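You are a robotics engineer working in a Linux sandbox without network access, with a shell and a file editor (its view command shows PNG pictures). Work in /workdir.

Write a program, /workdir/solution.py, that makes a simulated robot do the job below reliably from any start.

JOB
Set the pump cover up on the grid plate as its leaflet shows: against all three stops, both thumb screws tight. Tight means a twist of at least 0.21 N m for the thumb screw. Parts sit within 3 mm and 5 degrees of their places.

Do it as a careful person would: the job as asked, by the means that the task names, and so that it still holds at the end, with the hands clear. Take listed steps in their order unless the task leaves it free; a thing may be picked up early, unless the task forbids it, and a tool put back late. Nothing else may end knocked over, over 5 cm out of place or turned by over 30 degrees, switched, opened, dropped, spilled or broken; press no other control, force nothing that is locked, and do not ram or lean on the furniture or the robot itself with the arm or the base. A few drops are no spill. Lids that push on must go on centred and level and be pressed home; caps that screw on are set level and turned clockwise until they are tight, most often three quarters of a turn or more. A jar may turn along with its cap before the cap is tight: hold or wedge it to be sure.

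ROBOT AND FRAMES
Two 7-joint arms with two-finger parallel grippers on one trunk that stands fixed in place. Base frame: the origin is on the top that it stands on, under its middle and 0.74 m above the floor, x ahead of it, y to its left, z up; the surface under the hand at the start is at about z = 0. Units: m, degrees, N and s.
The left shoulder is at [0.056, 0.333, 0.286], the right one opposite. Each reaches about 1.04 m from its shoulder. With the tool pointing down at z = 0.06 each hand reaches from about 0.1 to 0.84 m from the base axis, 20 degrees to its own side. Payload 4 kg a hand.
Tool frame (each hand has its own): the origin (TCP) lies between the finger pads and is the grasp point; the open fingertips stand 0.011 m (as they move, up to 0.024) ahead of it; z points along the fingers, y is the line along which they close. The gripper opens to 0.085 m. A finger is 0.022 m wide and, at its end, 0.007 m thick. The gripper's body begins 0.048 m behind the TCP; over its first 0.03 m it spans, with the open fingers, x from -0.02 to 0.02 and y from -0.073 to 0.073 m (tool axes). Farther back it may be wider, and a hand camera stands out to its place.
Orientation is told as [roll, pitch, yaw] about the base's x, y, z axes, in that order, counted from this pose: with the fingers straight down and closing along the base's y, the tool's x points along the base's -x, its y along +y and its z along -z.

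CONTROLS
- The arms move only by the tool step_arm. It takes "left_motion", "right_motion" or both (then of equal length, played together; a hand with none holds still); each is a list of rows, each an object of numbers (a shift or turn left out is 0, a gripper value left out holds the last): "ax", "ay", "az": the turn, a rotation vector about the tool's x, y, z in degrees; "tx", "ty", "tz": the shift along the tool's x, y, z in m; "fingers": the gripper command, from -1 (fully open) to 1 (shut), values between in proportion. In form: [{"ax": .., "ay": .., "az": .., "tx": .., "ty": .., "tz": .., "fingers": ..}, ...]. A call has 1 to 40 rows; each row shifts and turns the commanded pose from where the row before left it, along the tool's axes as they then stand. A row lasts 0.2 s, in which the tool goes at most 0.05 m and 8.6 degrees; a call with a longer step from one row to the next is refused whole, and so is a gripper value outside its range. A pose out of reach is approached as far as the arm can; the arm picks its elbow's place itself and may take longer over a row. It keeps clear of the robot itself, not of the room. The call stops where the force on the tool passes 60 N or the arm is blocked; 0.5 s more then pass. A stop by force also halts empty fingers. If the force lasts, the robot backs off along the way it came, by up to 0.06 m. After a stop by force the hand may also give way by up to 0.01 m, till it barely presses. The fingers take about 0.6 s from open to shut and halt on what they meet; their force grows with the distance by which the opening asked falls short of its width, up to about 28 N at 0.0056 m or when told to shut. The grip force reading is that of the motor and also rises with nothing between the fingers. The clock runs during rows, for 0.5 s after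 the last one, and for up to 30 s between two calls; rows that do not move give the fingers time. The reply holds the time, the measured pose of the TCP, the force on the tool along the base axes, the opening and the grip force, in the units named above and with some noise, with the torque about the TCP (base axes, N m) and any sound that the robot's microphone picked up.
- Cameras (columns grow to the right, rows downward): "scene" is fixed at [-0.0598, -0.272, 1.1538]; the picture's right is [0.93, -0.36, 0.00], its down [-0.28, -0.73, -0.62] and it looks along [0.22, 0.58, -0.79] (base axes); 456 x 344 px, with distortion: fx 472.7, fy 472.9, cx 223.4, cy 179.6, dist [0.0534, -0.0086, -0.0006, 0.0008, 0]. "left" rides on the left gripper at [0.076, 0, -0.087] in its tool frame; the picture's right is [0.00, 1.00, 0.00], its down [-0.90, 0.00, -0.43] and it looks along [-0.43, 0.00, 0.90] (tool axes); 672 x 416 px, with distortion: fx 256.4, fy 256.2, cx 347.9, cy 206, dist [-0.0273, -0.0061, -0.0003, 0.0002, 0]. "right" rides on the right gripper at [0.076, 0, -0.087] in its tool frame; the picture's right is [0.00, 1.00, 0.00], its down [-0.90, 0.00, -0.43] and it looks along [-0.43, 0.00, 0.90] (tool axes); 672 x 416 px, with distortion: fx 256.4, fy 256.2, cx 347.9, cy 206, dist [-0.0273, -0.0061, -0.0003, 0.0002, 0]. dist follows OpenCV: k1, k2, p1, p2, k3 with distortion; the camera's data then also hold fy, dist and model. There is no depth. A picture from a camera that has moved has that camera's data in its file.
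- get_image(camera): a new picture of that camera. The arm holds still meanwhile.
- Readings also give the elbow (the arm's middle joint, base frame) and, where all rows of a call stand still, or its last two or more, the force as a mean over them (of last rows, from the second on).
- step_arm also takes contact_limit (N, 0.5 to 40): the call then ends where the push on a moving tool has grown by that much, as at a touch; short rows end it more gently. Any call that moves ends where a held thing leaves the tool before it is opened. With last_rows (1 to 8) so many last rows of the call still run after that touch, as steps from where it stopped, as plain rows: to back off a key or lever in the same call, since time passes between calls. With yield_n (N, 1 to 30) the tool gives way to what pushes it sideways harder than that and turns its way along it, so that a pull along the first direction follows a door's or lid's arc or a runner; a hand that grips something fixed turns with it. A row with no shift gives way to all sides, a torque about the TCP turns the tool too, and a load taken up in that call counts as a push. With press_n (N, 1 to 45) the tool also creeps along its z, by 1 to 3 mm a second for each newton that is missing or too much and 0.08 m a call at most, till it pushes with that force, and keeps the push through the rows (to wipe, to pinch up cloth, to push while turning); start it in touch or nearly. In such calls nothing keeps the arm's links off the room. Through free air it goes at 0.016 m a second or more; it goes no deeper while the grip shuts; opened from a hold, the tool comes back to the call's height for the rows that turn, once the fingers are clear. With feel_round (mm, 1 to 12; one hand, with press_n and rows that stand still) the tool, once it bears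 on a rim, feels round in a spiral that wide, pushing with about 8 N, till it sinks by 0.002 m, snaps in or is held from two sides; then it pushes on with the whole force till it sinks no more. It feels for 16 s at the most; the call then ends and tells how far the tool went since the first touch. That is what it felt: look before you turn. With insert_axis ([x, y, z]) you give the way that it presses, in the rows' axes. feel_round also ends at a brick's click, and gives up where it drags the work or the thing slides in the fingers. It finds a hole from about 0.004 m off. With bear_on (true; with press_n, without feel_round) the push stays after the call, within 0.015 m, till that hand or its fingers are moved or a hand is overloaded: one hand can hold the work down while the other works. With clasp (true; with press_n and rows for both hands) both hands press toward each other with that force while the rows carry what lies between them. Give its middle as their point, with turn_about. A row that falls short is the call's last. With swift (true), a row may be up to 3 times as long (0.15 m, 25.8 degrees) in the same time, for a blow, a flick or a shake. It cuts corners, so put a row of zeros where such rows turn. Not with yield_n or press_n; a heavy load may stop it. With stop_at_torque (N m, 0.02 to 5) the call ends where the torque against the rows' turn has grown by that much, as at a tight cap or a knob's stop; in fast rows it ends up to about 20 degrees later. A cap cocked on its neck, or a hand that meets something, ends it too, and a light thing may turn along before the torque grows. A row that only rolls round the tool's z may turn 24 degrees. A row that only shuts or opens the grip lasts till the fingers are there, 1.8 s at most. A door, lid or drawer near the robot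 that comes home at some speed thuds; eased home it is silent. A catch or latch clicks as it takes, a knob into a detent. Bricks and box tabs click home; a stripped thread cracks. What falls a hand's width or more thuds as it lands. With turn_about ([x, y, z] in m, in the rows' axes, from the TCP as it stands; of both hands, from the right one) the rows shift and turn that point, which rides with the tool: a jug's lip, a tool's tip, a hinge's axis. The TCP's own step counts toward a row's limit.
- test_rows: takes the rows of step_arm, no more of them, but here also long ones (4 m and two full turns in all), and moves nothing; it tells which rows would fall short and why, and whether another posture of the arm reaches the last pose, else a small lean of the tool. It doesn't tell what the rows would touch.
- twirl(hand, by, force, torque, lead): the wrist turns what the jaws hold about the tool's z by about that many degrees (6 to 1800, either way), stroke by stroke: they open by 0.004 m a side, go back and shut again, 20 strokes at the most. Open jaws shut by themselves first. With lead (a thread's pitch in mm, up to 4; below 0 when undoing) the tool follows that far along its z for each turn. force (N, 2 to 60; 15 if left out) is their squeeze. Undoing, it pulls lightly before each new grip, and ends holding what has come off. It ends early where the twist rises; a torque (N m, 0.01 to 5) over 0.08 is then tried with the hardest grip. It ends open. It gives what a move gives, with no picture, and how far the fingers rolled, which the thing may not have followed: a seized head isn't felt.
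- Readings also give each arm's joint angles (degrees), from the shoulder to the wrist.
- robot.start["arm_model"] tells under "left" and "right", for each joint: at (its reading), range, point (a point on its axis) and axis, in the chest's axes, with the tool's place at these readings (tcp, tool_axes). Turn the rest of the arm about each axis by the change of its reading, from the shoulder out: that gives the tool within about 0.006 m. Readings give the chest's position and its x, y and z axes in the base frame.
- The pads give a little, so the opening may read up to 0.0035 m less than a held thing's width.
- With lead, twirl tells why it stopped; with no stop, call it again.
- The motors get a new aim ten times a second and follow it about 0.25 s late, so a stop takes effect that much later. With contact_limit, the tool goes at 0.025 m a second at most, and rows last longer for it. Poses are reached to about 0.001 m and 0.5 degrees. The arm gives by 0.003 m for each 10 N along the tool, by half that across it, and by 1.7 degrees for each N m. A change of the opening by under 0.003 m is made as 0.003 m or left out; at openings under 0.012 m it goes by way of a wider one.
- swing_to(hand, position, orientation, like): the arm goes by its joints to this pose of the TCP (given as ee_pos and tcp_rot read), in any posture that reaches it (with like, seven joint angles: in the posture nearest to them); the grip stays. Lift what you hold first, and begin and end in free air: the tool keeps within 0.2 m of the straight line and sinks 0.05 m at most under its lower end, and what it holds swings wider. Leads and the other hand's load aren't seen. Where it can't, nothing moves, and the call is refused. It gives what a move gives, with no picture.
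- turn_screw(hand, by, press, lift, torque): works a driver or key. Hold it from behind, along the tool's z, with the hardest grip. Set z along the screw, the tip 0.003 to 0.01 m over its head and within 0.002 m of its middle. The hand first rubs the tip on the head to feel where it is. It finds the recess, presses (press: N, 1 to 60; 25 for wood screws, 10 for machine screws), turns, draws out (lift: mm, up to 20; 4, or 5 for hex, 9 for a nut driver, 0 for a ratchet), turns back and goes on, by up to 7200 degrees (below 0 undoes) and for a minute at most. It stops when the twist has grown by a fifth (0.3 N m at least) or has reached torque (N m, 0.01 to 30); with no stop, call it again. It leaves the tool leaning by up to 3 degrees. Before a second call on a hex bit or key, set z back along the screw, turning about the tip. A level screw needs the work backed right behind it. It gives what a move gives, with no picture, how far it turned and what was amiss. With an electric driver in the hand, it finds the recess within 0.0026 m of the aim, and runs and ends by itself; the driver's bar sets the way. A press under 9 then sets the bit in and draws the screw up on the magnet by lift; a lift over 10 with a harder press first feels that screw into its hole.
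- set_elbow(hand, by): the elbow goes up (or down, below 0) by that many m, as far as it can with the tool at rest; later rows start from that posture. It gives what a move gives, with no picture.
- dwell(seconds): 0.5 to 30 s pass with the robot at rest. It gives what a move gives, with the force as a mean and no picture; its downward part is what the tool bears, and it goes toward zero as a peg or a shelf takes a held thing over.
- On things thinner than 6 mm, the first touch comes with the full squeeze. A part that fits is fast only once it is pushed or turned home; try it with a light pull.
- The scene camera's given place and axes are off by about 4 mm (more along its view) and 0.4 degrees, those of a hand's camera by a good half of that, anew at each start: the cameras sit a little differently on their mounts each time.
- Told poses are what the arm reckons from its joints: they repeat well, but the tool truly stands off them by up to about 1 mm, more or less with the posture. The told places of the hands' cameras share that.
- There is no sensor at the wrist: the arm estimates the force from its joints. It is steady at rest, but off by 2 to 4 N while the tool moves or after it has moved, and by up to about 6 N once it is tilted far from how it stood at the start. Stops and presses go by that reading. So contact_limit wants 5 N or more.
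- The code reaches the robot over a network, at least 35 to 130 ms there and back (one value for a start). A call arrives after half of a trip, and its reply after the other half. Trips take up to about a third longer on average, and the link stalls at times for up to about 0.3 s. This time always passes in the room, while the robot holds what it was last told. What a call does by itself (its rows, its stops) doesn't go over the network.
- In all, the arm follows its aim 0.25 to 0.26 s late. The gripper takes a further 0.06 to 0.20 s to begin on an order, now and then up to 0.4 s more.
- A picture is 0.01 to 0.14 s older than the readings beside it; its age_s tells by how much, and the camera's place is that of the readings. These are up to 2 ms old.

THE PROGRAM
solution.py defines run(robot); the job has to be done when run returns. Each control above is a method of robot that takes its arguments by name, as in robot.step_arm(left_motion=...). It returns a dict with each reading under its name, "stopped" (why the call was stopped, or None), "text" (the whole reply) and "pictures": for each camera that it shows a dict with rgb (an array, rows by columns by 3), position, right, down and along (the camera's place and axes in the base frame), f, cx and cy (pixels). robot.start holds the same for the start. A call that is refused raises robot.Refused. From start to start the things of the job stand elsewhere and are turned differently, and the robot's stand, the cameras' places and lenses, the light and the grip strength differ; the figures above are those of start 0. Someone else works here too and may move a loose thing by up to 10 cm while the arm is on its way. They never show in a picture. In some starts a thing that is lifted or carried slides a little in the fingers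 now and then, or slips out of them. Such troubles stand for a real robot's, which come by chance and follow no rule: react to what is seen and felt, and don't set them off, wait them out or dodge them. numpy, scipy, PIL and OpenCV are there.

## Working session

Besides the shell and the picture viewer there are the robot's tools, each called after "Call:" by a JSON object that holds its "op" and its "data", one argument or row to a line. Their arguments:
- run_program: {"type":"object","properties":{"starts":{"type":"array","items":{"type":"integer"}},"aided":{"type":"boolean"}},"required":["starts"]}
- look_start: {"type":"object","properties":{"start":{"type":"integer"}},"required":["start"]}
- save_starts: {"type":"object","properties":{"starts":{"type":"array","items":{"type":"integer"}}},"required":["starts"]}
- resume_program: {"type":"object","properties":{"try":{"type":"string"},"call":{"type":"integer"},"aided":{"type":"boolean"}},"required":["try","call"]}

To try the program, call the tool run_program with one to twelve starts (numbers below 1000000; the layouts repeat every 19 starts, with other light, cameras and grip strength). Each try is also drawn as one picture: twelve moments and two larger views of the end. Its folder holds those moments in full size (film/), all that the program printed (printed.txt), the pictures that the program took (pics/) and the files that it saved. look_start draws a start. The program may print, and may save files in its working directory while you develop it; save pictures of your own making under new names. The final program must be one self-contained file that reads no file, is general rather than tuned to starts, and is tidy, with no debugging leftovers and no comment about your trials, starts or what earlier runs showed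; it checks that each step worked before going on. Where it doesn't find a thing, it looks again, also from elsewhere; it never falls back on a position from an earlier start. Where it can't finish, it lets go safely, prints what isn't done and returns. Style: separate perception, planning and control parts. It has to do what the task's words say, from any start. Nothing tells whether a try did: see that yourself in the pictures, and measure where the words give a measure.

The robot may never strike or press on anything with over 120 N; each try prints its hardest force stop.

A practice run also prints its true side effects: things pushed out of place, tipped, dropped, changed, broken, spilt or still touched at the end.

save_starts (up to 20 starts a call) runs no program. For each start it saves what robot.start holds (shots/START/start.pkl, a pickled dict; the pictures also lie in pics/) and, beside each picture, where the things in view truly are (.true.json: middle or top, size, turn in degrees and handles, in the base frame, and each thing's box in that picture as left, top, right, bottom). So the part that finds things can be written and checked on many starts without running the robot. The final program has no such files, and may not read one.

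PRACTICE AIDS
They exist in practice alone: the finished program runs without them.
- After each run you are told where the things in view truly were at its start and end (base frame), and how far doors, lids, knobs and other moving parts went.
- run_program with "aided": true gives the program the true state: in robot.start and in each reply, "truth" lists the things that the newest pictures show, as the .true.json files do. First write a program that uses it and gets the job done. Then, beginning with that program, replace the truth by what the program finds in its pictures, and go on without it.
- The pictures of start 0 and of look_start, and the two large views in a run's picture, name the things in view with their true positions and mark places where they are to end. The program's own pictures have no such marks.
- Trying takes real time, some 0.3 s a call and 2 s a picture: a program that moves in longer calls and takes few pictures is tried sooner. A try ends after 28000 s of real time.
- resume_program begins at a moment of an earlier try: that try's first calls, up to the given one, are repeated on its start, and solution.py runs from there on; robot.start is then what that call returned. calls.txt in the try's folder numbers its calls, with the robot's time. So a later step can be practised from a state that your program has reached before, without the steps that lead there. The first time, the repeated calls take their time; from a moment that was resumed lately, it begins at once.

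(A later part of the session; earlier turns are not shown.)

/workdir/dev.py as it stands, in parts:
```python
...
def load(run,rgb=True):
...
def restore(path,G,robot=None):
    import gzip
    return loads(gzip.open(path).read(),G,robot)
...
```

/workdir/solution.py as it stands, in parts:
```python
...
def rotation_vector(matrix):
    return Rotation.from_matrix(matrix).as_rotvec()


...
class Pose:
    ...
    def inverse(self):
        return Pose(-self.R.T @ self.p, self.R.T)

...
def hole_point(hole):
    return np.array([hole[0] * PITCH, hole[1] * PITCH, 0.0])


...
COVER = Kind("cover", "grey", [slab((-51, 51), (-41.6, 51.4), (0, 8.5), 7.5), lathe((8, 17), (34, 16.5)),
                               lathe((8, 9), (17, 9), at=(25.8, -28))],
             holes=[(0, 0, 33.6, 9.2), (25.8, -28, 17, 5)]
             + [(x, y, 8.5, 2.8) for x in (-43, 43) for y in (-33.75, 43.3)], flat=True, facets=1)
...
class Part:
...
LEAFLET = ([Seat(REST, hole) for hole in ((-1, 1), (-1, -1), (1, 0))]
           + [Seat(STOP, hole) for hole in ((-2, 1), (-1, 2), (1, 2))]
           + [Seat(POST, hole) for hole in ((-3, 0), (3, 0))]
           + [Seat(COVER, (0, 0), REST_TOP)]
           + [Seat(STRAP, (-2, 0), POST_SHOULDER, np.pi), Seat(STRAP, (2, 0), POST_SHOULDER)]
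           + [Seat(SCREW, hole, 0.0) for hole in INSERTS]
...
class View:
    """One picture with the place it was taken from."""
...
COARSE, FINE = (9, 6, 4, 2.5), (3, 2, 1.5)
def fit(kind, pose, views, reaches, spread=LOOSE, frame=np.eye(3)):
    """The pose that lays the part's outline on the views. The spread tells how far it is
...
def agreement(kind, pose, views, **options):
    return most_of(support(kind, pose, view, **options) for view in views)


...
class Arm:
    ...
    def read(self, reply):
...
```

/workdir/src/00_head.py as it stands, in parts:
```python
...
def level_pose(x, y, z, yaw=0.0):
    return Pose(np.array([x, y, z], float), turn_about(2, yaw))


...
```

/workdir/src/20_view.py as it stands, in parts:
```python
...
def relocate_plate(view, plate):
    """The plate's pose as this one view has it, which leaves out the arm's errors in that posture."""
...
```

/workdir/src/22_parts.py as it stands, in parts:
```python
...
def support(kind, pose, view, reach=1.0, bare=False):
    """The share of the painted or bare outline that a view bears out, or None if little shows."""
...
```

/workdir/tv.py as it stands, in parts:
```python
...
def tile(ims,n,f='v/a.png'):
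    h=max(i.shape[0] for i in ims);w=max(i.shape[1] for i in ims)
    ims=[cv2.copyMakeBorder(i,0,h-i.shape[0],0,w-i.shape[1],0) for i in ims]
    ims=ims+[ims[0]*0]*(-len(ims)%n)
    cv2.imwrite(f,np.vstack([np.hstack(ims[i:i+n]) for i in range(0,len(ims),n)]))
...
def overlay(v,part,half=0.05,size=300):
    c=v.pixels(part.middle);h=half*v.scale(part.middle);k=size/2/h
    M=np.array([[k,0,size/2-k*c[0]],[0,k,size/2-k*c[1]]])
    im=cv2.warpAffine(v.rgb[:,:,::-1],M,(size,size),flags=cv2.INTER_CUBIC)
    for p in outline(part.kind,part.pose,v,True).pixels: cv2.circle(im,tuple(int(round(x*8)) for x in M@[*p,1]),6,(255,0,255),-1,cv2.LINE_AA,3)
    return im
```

```bash
cd /workdir; sed -n '1,45p' runs/010_start3/trace.txt | cut -c1-200 | grep -v 'img\|swing'; grep '^cover' runs/010_start3/trace.txt | tail -3; echo ...; sed -n '/CK.*thumb screw/,$p' runs/010_start3/trace.txt | grep -v '^\(left\|right\|chest\)\|img\|TEXT' | cut -c1-330
```

```text
  #254 step_ r t446 1 [0.0, 0.0, 0.0] [1.0]  -> [309.8, 67.0, 151.4] [0.1, 0.0, 0.1] F[-1.0, -1.0, -2.0] o0.0
  #256 step_ r t448 2 [0.0, 0.0, 37.1]   -> [250.5, 70.0, 106.7] [0.1, 0.0, 0.1] F[1.0, 0.0, 0.0] o0.0
  #257 step_ r t452 18 [0.0, 0.0, 45.0]  {'contact_limit': 7.0} -> [250.5, 70.0, 61.6] [0.1, 0.0, 0.1] F[1.0, -1.0, 2.0] o0.0
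  #258 step_ r t455 9 [-13.0, 0.0, 0.0]  {'contact_limit': 6.0} -> [262.1, 70.0, 61.7] [0.1, 0.0, 0.1] F[-4.0, -0.0, -0.0] o0.0
  #259 step_ r t456 1 [13.0, -0.0, 0.0]   -> [250.1, 69.8, 61.8] [0.1, -0.1, 0.1] F[1.0, -1.0, -0.0] o0.0
  #260 step_ r t457 2 [0.0, 0.0, -45.0]   -> [250.3, 69.5, 106.9] [0.2, -0.1, 0.1] F[-1.0, 1.0, -2.0] o0.0
  #261 step_ r t458 4 [-92.3, -67.9, 0.0]   -> [342.1, 1.9, 106.9] [0.3, 0.1, 0.1] F[-1.0, 0.0, -2.0] o0.0
  #262 step_ r t462 18 [0.0, -0.0, 45.0]  {'contact_limit': 7.0} -> [342.6, 1.6, 61.5] [0.2, -0.1, 0.1] F[0.0, -1.0, -0.0] o0.0
  #263 step_ r t465 9 [0.0, 13.0, 0.0]  {'contact_limit': 6.0} -> [342.6, 13.9, 62.3] [0.1, 0.0, 0.1] F[0.0, -3.0, 1.0] o0.0
  #264 step_ r t466 1 [-0.0, -13.0, 0.0]   -> [342.4, 1.5, 61.4] [0.2, 0.0, 0.0] F[-0.0, 1.0, -1.0] o0.0
  #265 step_ r t466 2 [0.0, 0.0, -45.0]   -> [342.3, 1.7, 107.1] [0.2, -0.1, 0.1] F[-0.0, 0.0, -3.0] o0.0
  #266 step_ r t468 4 [92.3, 67.9, 0.0]   -> [249.4, 69.5, 106.6] [0.0, -0.1, 0.1] F[0.0, -0.0, -1.0] o0.0
  #267 step_ r t472 18 [0.0, 0.0, 45.0]  {'contact_limit': 7.0} -> [250.2, 69.2, 61.2] [0.1, 0.0, 0.1] F[1.0, -1.0, 0.0] o0.0
  #268 step_ r t475 9 [-13.0, 0.0, 0.0]  {'contact_limit': 6.0} -> [262.2, 69.7, 61.5] [0.2, 0.0, 0.1] F[-4.0, -1.0, -1.0] o0.0
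  #269 step_ r t475 1 [13.0, -0.0, 0.0]   -> [250.0, 69.3, 61.7] [0.1, -0.1, 0.0] F[1.0, 0.0, -0.0] o0.0
  #270 step_ r t476 2 [0.0, 0.0, -45.0]   -> [249.4, 68.9, 106.6] [0.2, -0.1, 0.0] F[0.0, -0.0, -1.0] o0.0
  #271 step_ r t478 1 [0.0, 0.0, 0.0] [-1.0]  -> [249.4, 69.0, 106.3] [0.2, 0.0, 0.1] F[0.0, -0.0, -1.0] o84.7
  #272 step_ r t479 1 [1.1, -0.8, -24.5]   -> [248.5, 68.1, 131.7] [0.2, -0.1, 0.0] F[0.0, 0.0, -2.0] o84.7
[relocate_plate 0.1s] d[0.2, -0.0, 0.0] r[0.0, 0.0, -0.0] holes 15
cover [-0.86  2.09 19.94] 0.18 0.7173766058147397
[relocate_plate 0.1s] d[0.2, 0.0, 0.0] r[0.0, 0.0, 0.1] holes 16
cover [-0.7   2.02 19.88] 0.24 0.7320548102281847
[relocate_plate 0.0s] d[0.4, -0.2, -0.1] r[0.0, 0.0, -0.0] holes 11
cover [-0.86  2.04 19.97] 0.27 0.6895927601809955
  #281 step_ r t491 1 [0.0, 0.0, 0.0] [1.0]  -> [338.0, 54.7, 135.3] [-11.7, -12.7, -64.0] F[0.0, 0.0, -1.0] o0.0
  #282 step_ r t492 1 [-1.6, -1.9, -8.4]   -> [337.6, 54.3, 144.8] [-11.7, -12.6, -64.0] F[-0.0, 1.0, -2.0] o0.0
  #285 step_ r t497 2 [0.0, 0.0, 37.1]   -> [250.7, 69.6, 107.0] [0.1, -0.1, -0.3] F[-1.0, -0.0, 0.0] o0.0
  #286 step_ r t501 18 [0.0, 0.0, 45.0]  {'contact_limit': 7.0} -> [250.4, 69.6, 61.9] [0.1, -0.1, -0.3] F[0.0, -1.0, -0.0] o0.0
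  #287 step_ r t504 9 [-13.0, 0.0, 0.0]  {'contact_limit': 6.0} -> [262.1, 69.9, 61.7] [0.1, -0.1, -0.3] F[-3.0, -0.0, -0.0] o0.0
  #288 step_ r t504 1 [13.0, -0.0, 0.0]   -> [249.8, 69.4, 61.7] [0.1, -0.1, 0.2] F[1.0, -1.0, -1.0] o0.0
  #289 step_ r t505 2 [0.0, 0.0, -45.0]   -> [249.5, 69.7, 107.2] [0.1, -0.1, 0.1] F[-0.0, -1.0, -2.0] o0.0
  #290 step_ r t507 4 [-92.3, -67.9, 0.0]   -> [342.9, 1.5, 107.4] [0.2, 0.0, 0.1] F[-1.0, 0.0, -0.0] o0.0
  #291 step_ r t511 18 [0.0, -0.0, 45.0]  {'contact_limit': 7.0} -> [342.2, 1.7, 61.7] [0.1, -0.1, 0.1] F[2.0, -1.0, 1.0] o0.0
  #292 step_ r t514 9 [0.0, 13.0, 0.0]  {'contact_limit': 6.0} -> [342.6, 14.3, 61.8] [0.0, -0.1, 0.1] F[1.0, -3.0, 2.0] o0.0
cover [-1.49  2.16 19.99] 0.22 0.6975226351163696
cover [-1.51  1.96 19.88] 0.18 0.7851260504201681
cover [-1.44  2.05 19.8 ] 0.22 0.7059686044505779
...
== CK 353 thumb screw at hole (-2, 0)
[towards 2.2s] l thumb screw (0.192,0.010) T0 -> (-2, 0) w28 lean -0/0 gap 8.0/8.0 cost 1.6
  #354 swing l t627     -> [281.9, -165.6, 163.9] [-15.3, 9.0, -162.8] F[-1.0, 0.0, 0.0] o36.5
  #356 step_ l t628 1 [0.0, 0.0, 0.0] [-0.04]  -> [281.1, -166.2, 164.7] [-15.4, 9.0, -162.7] F[-2.0, 0.0, 0.0] o44.5
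  #357 swing l t630     -> [322.8, -121.5, 164.8] [0.3, -0.1, -122.5] F[-2.0, -2.0, 0.0] o44.5
  #358 step_ l t631 1 [0.0, -0.0, -0.0]   -> [322.7, -121.6, 164.6] [0.2, 0.0, -122.6] F[-2.0, -2.0, 0.0] o44.5
[identify 0.2s] 0.92 T0 d[0.4, 0.7, 1.4] r[-0.0, 0.0, -8.7]
[sighted 1.3s] l thumb screw (0.191,0.011) T0 -> (-2, 0) w28 lean -0/0 gap 8.0/8.0 cost 1.6
  #360 step_ l t632 1 [0.0, 0.0, 0.0] [-0.04]  -> [322.7, -121.6, 164.6] [0.2, 0.0, -122.6] F[-2.0, -2.0, 0.0] o44.5
  #361 swing l t634     -> [323.0, -121.1, 166.7] [0.2, 0.0, -131.3] F[-2.0, -1.0, 0.0] o44.5
  #362 step_ l t635 1 [0.0, -0.0, 0.0]   -> [323.1, -121.0, 166.6] [0.2, 0.0, -131.3] F[-2.0, -1.0, 0.0] o44.5
  #363 step_ l t641 27 [0.0, 0.0, 80.0]  {'contact_limit': 7.0} -> [323.8, -121.0, 86.6] [0.2, 0.0, -131.3] F[-3.0, 0.0, 2.0] o44.5
  #364 step_ l t642 1 [0.0, 0.0, 0.0] [1.0]  -> [323.7, -121.0, 86.9] [0.2, 0.0, -131.3] F[-4.0, 0.0, 2.0] o27.9
[in_hand 0.1s] d[-0.4, -0.1, 0.0] r[-0.0, -0.0, 0.0] like 0.37 agree 0.479594163246694
  #366 step_ l t644 4 [0.1, 0.1, -30.8]   -> [323.3, -120.8, 117.2] [0.2, 0.0, -131.3] F[-2.0, -1.0, -0.0] o27.9
  #367 step_ l t645 3 [-0.1, -0.2, -74.9]   -> [322.9, -120.5, 192.6] [0.1, 0.1, -131.3] F[-3.0, -0.0, 0.0] o27.9
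  #368 swing l t647     -> [313.0, 130.0, 192.2] [-0.2, 0.2, -89.8] F[-2.0, 0.0, -0.0] o27.6
  #369 step_ l t648 2 [-0.0, 0.0, 41.4]   -> [313.4, 130.6, 150.4] [0.1, 0.0, -89.9] F[-2.0, -1.0, 0.0] o27.6
[in_hand 0.1s] d[-0.8, -0.1, 1.7] r[-0.0, 0.6, 0.0] like 0.94 agree 0.8287900526064085
[relocate_plate 0.1s] d[-0.3, -0.0, 0.0] r[0.0, 0.0, 0.0] holes 8
  #371 step_ l t649 1 [1.0, -0.2, 5.3]   -> [313.4, 131.4, 144.9] [-0.2, -0.4, -90.0] F[-2.0, 0.0, 0.0] o27.6
  #372 step_ l t656 32 [0.5, 0.0, 48.0]  {'contact_limit': 7.0} -> [313.1, 131.1, 98.5] [-0.2, -0.3, -90.0] F[-4.0, -0.0, 4.0] o27.6
  #373 step_ l t658 1 [0.0, 0.0, 0.0] [-0.04]  -> [313.1, 131.2, 98.5] [-0.2, -0.3, -90.0] F[-3.0, 0.0, 1.0] o44.8
  #374 step_ l t660 6 [-0.4, 0.2, -81.2]   -> [313.5, 130.9, 178.6] [-0.1, -0.4, -90.0] F[-3.0, -2.0, 1.0] o44.8
[place 0.3s] ended d[-0.5, -1.6, 0.0] r[0.2, 0.2, -0.1]
== CK 375 screw in
  #376 swing l t664     -> [475.5, -5.8, 336.1] [-37.1, -34.0, -3.7] F[-4.0, 0.0, 4.0] o44.8
  #377 swing l t668     -> [649.0, 284.5, 602.8] [-52.4, 67.4, 123.2] F[-4.0, -0.0, 9.0] o44.8
  #378 swing l t672     -> [445.1, 217.1, 659.5] [55.9, -22.1, -97.0] F[-5.0, 1.0, 8.0] o44.8
  #379 swing l t675     -> [359.9, 329.2, 620.5] [23.1, -33.4, -37.2] F[-4.0, 1.0, 6.0] o44.8
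  #380 step_ r t676 1 [0.0, 0.0, 0.0] [0.06]  -> [419.3, -330.0, 719.5] [0.3, -65.0, -0.3] F[3.0, -2.0, -5.0] o40.5
  #381 swing r t680     -> [312.7, 130.0, 142.9] [-0.1, -0.2, 30.0] F[1.0, 0.0, 0.0] o40.5
  #382 step_ r t681 1 [0.0, 0.0, 10.2]   -> [312.8, 129.6, 132.6] [0.0, -0.2, 29.9] F[0.0, -0.0, 2.0] o40.5
  #384 step_ r t685 17 [0.0, 0.0, 40.0]  {'contact_limit': 7.0} -> [312.9, 129.6, 92.7] [-0.1, -0.2, 29.9] F[0.0, -1.0, -1.0] o40.5
  #386 twirl r t734    {'by': 720, 'force': 15, 'torque': 0.3, 'lead': 1.25} -> [312.7, 129.9, 90.3] [0.1, -0.5, -150.5] F[0.0, -0.0, -1.0] o41.2
time: 734.1
fingers rolled: 720.0
strokes: 5
  #388 twirl r t793    {'by': 720, 'force': 15, 'torque': 0.3, 'lead': 1.25} -> [312.5, 130.1, 87.8] [0.5, -0.8, -150.1] F[1.0, -1.0, -1.0] o41.2
time: 793.2
fingers rolled: 720.0
strokes: 6
  #390 twirl r t806    {'by': 720, 'force': 15, 'torque': 0.3, 'lead': 1.25} -> [312.1, 130.2, 87.7] [0.4, 0.0, 177.2] F[0.0, -1.0, 0.0] o41.2 STOP the twist at the wrist rose to the torque asked for
time: 806.2
fingers rolled: 18.0
strokes: 2
stopped: the twist at the wrist rose to the torque asked for
  #392 step_ r t808 3 [0.0, 0.6, -80.0]   -> [312.9, 130.2, 168.0] [0.4, 0.1, 177.2] F[0.0, -0.0, -1.0] o41.2
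```

```bash
cd /workdir && ls runs/010_start3/pics/*.png | wc -l; ls runs/010_start3/pics/*.png | head -12 | xargs -n1 basename | tr '\n' ' '; head -3 runs/010_start3/calls.txt; cat > t5.py <<'EOF'
from tv import *
import solution
G=vars(solution)
job=dev.restore('runs/009_start3/ck/253.gz',G); b=job.bench
L=dev.load('runs/010_start3'); V=[]
for n,k,o in L[1:]:
    if isinstance(o,str): continue
    for a in job.rig.arms: a.read(o)
    if n=='get_image':
        a=job.rig.arms[k['camera']=='right']; V.append(View(a.camera,o['pictures'][a.side],a.pose,a.opening))
pl=job.lookout.plates[job.rig.arms[1]]
ims=[]
for S in (V[0:3],V[3:6]):
    for seat in LEAFLET[3:9]:
        p=fit(seat.kind,pl*seat.pose,S,COARSE+FINE+FINE); r=pl.inverse()*p
        print(seat,((r([0,0,.037 if seat.kind is not COVER else 0])-hole_point(seat.hole))*1e3).round(1),np.degrees(rotation_vector(r.R)).round(1),round(agreement(seat.kind,p,S),2))
    for v in S: ims.append(overlay(v,Part(COVER,p),0.085,520))
tile(ims,3)
EOF
sed -i 's/^import solution$//' t5.py; sed -i 's/^G=vars(solution)/import solution; G=vars(solution)/' t5.py; python3 t5.py
```

```text
28
293_right.png 316_right.png 319_right.png 322_right.png 346_right.png 349_right.png 351_right.png 353_right.png 357_right.png 362_right.png 368_right.png 373_right.png 1 6.2 s swing_to
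2 10.5 s swing_to
3 10.6 s get_image
stop at hole (-2, 1) [ 0.1  0.7 23.9] [-1.1 -2.2  5.7] 0.77
stop at hole (-1, 2) [-0.2  2.  24.4] [-5.7  1.6 11.2] 0.82
stop at hole (1, 2) [-0.3  2.4 24.4] [-3.9  0.   1.4] 0.82
heel post at hole (-3, 0) [-0.6  0.7 24.5] [-0.2 -1.1 10.5] 0.85
heel post at hole (3, 0) [ 0.3  0.2 24.6] [-0.1  0.6  1.5] 0.87
cover at hole (0, 0) [-0.8  2.3 20.1] [-0.3  0.1  0.2] 0.72
stop at hole (-2, 1) [-1.2  0.9 23.6] [ 0.3 -3.8 -2. ] 0.82
stop at hole (-1, 2) [-0.7  2.  24.5] [-5.2  1.4  3.7] 0.8
stop at hole (1, 2) [-0.2  2.5 24.2] [-4.4 -0.3 17.7] 0.81
heel post at hole (-3, 0) [-0.8  0.9 24.7] [-0.2 -1.2  0.7] 0.93
heel post at hole (3, 0) [ 0.1  0.2 24.3] [-0.   0.4 -4.9] 0.87
cover at hole (0, 0) [-1.6  2.3 20. ] [-0.2  0.2  0.3] 0.74
```

View /workdir/v/a.png

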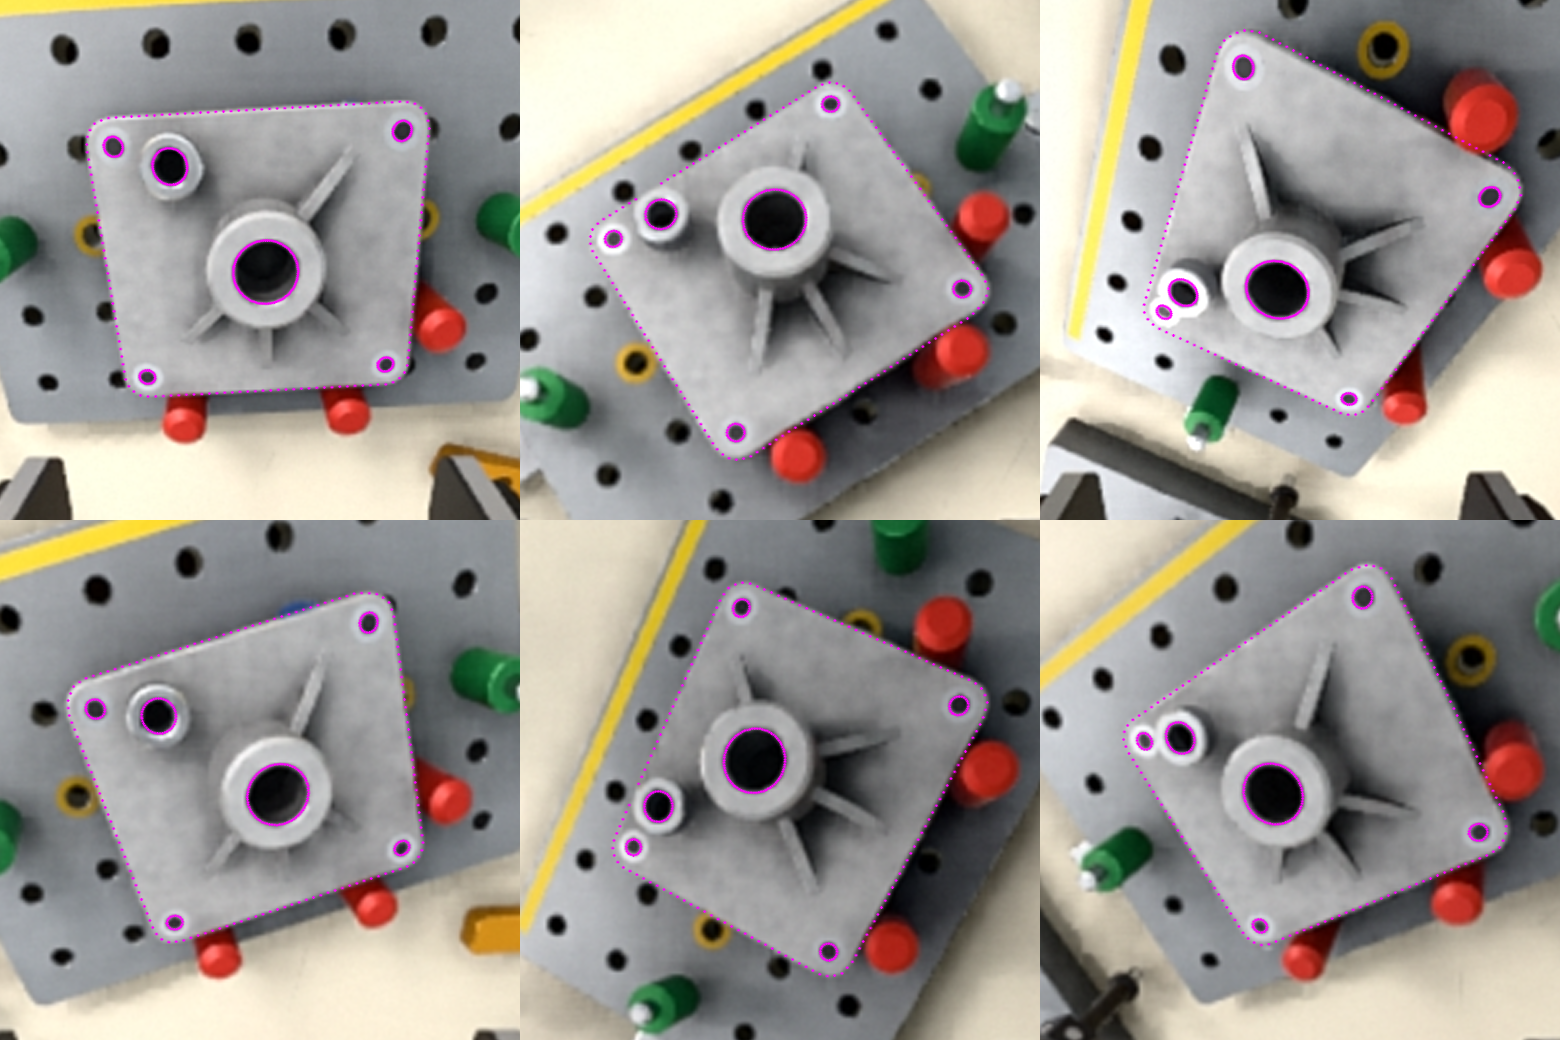

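```bash
cd /workdir && cat >> t5.py <<'EOF'
print()
ims=[]
for v in V[-12:]:
    p2=relocate_plate(v,pl)
    p=fit(COVER,pl*level_pose(-.0015,.002,.02),[v],COARSE[2:]+FINE,[.002,.002,.0005,.01,.01,.02]); r=p2.inverse()*p
    print((r.p*1e3).round(2),np.degrees(rotation_vector(r.R)).round(1),support(COVER,p,v))
for n,k,o in L[1:]:
    if n=='twirl': print({a:b for a,b in o.items() if 'joint' not in a and not a.startswith(('left','chest','text','pic'))}, o['right_joint angles'])
tile([v.rgb[60:416,130:570,::-1] for v in V[-10:-8]+V[-7:-3]+V[-2:]]+[V[-8].rgb[60:416,130:570,::-1]],3)
EOF
python3 t5.py | tail -16
```

```text
[-1.62  2.16 20.19] [-0.   0.2  0.2] 0.7670083184789067
[-0.53  2.04 20.78] [-0.  -0.2  0.3] 0.6522854174782496
[-1.59  2.12 20.17] [-0.   0.1  0.3] None
[-1.81  2.37 20.22] [ 0.1 -0.1  0.2] None
[-1.6   1.72 20.01] [-0. -0.  0.] 0.2896800825593395
[-1.12  1.82 19.97] [-0.1 -0.1  0.3] 0.589506932480105
[-1.58  2.06 20.2 ] [0.  0.1 0.2] 0.6619024014100021
[-1.61  2.26 19.97] [ 0.1 -0.   0.2] 0.6378316032295271
[-1.78  1.23 19.68] [-0.  -0.  -0.4] None
[-1.75  1.33 19.66] [-0.  -0.  -0.4] None
[-1.49  1.75 19.79] [-0.2 -0.2  0.2] 0.5644215390083526
[-1.53  1.75 20.03] [-0.1 -0.1  0.1] 0.6215154736593433
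{'stopped': None, 'time': 734.1, 'right_ee_pos': [0.3127, 0.1299, 0.0903], 'right_tcp_rot': [0.1, -0.5, -150.5], 'right_ft_force': [0.2, -0.1, -0.6], 'right_mean force': [0.16, -0.21, -0.48], 'right_moment': [-0.03, 0.06, 0.09], 'right_opening': 0.0412, 'right_grip_force': 0.1, 'right_elbow': [0.178, -0.0721, 0.597], 'fingers rolled': 720.0, 'strokes': 5} [66.5, 42.3, 9.2, 86.9, -8.1, 51.9, -25.1]
{'stopped': None, 'time': 793.2, 'right_ee_pos': [0.3125, 0.1301, 0.0878], 'right_tcp_rot': [0.5, -0.8, -150.1], 'right_ft_force': [0.8, -1.2, -0.8], 'right_mean force': [0.75, -1.13, -0.75], 'right_moment': [0.17, 0.13, 0.01], 'right_opening': 0.0412, 'right_grip_force': 0.0, 'right_elbow': [0.2059, -0.0851, 0.595], 'fingers rolled': 720.0, 'strokes': 6} [60.3, 42.8, -1.3, 86.2, 1.2, 52.0, -32.1]
{'stopped': 'the twist at the wrist rose to the torque asked for', 'time': 806.2, 'right_ee_pos': [0.3121, 0.1302, 0.0877], 'right_tcp_rot': [0.4, 0.0, 177.2], 'right_ft_force': [0.0, -0.6, 0.3], 'right_mean force': [0.0, -0.64, 0.25], 'right_moment': [0.06, 0.08, 0.0], 'right_opening': 0.0412, 'right_grip_force': 0.1, 'right_elbow': [0.182, -0.0729, 0.596], 'fingers rolled': 18.0, 'strokes': 2} [65.7, 42.4, 7.4, 87.2, -6.1, 51.2, -59.2]
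```

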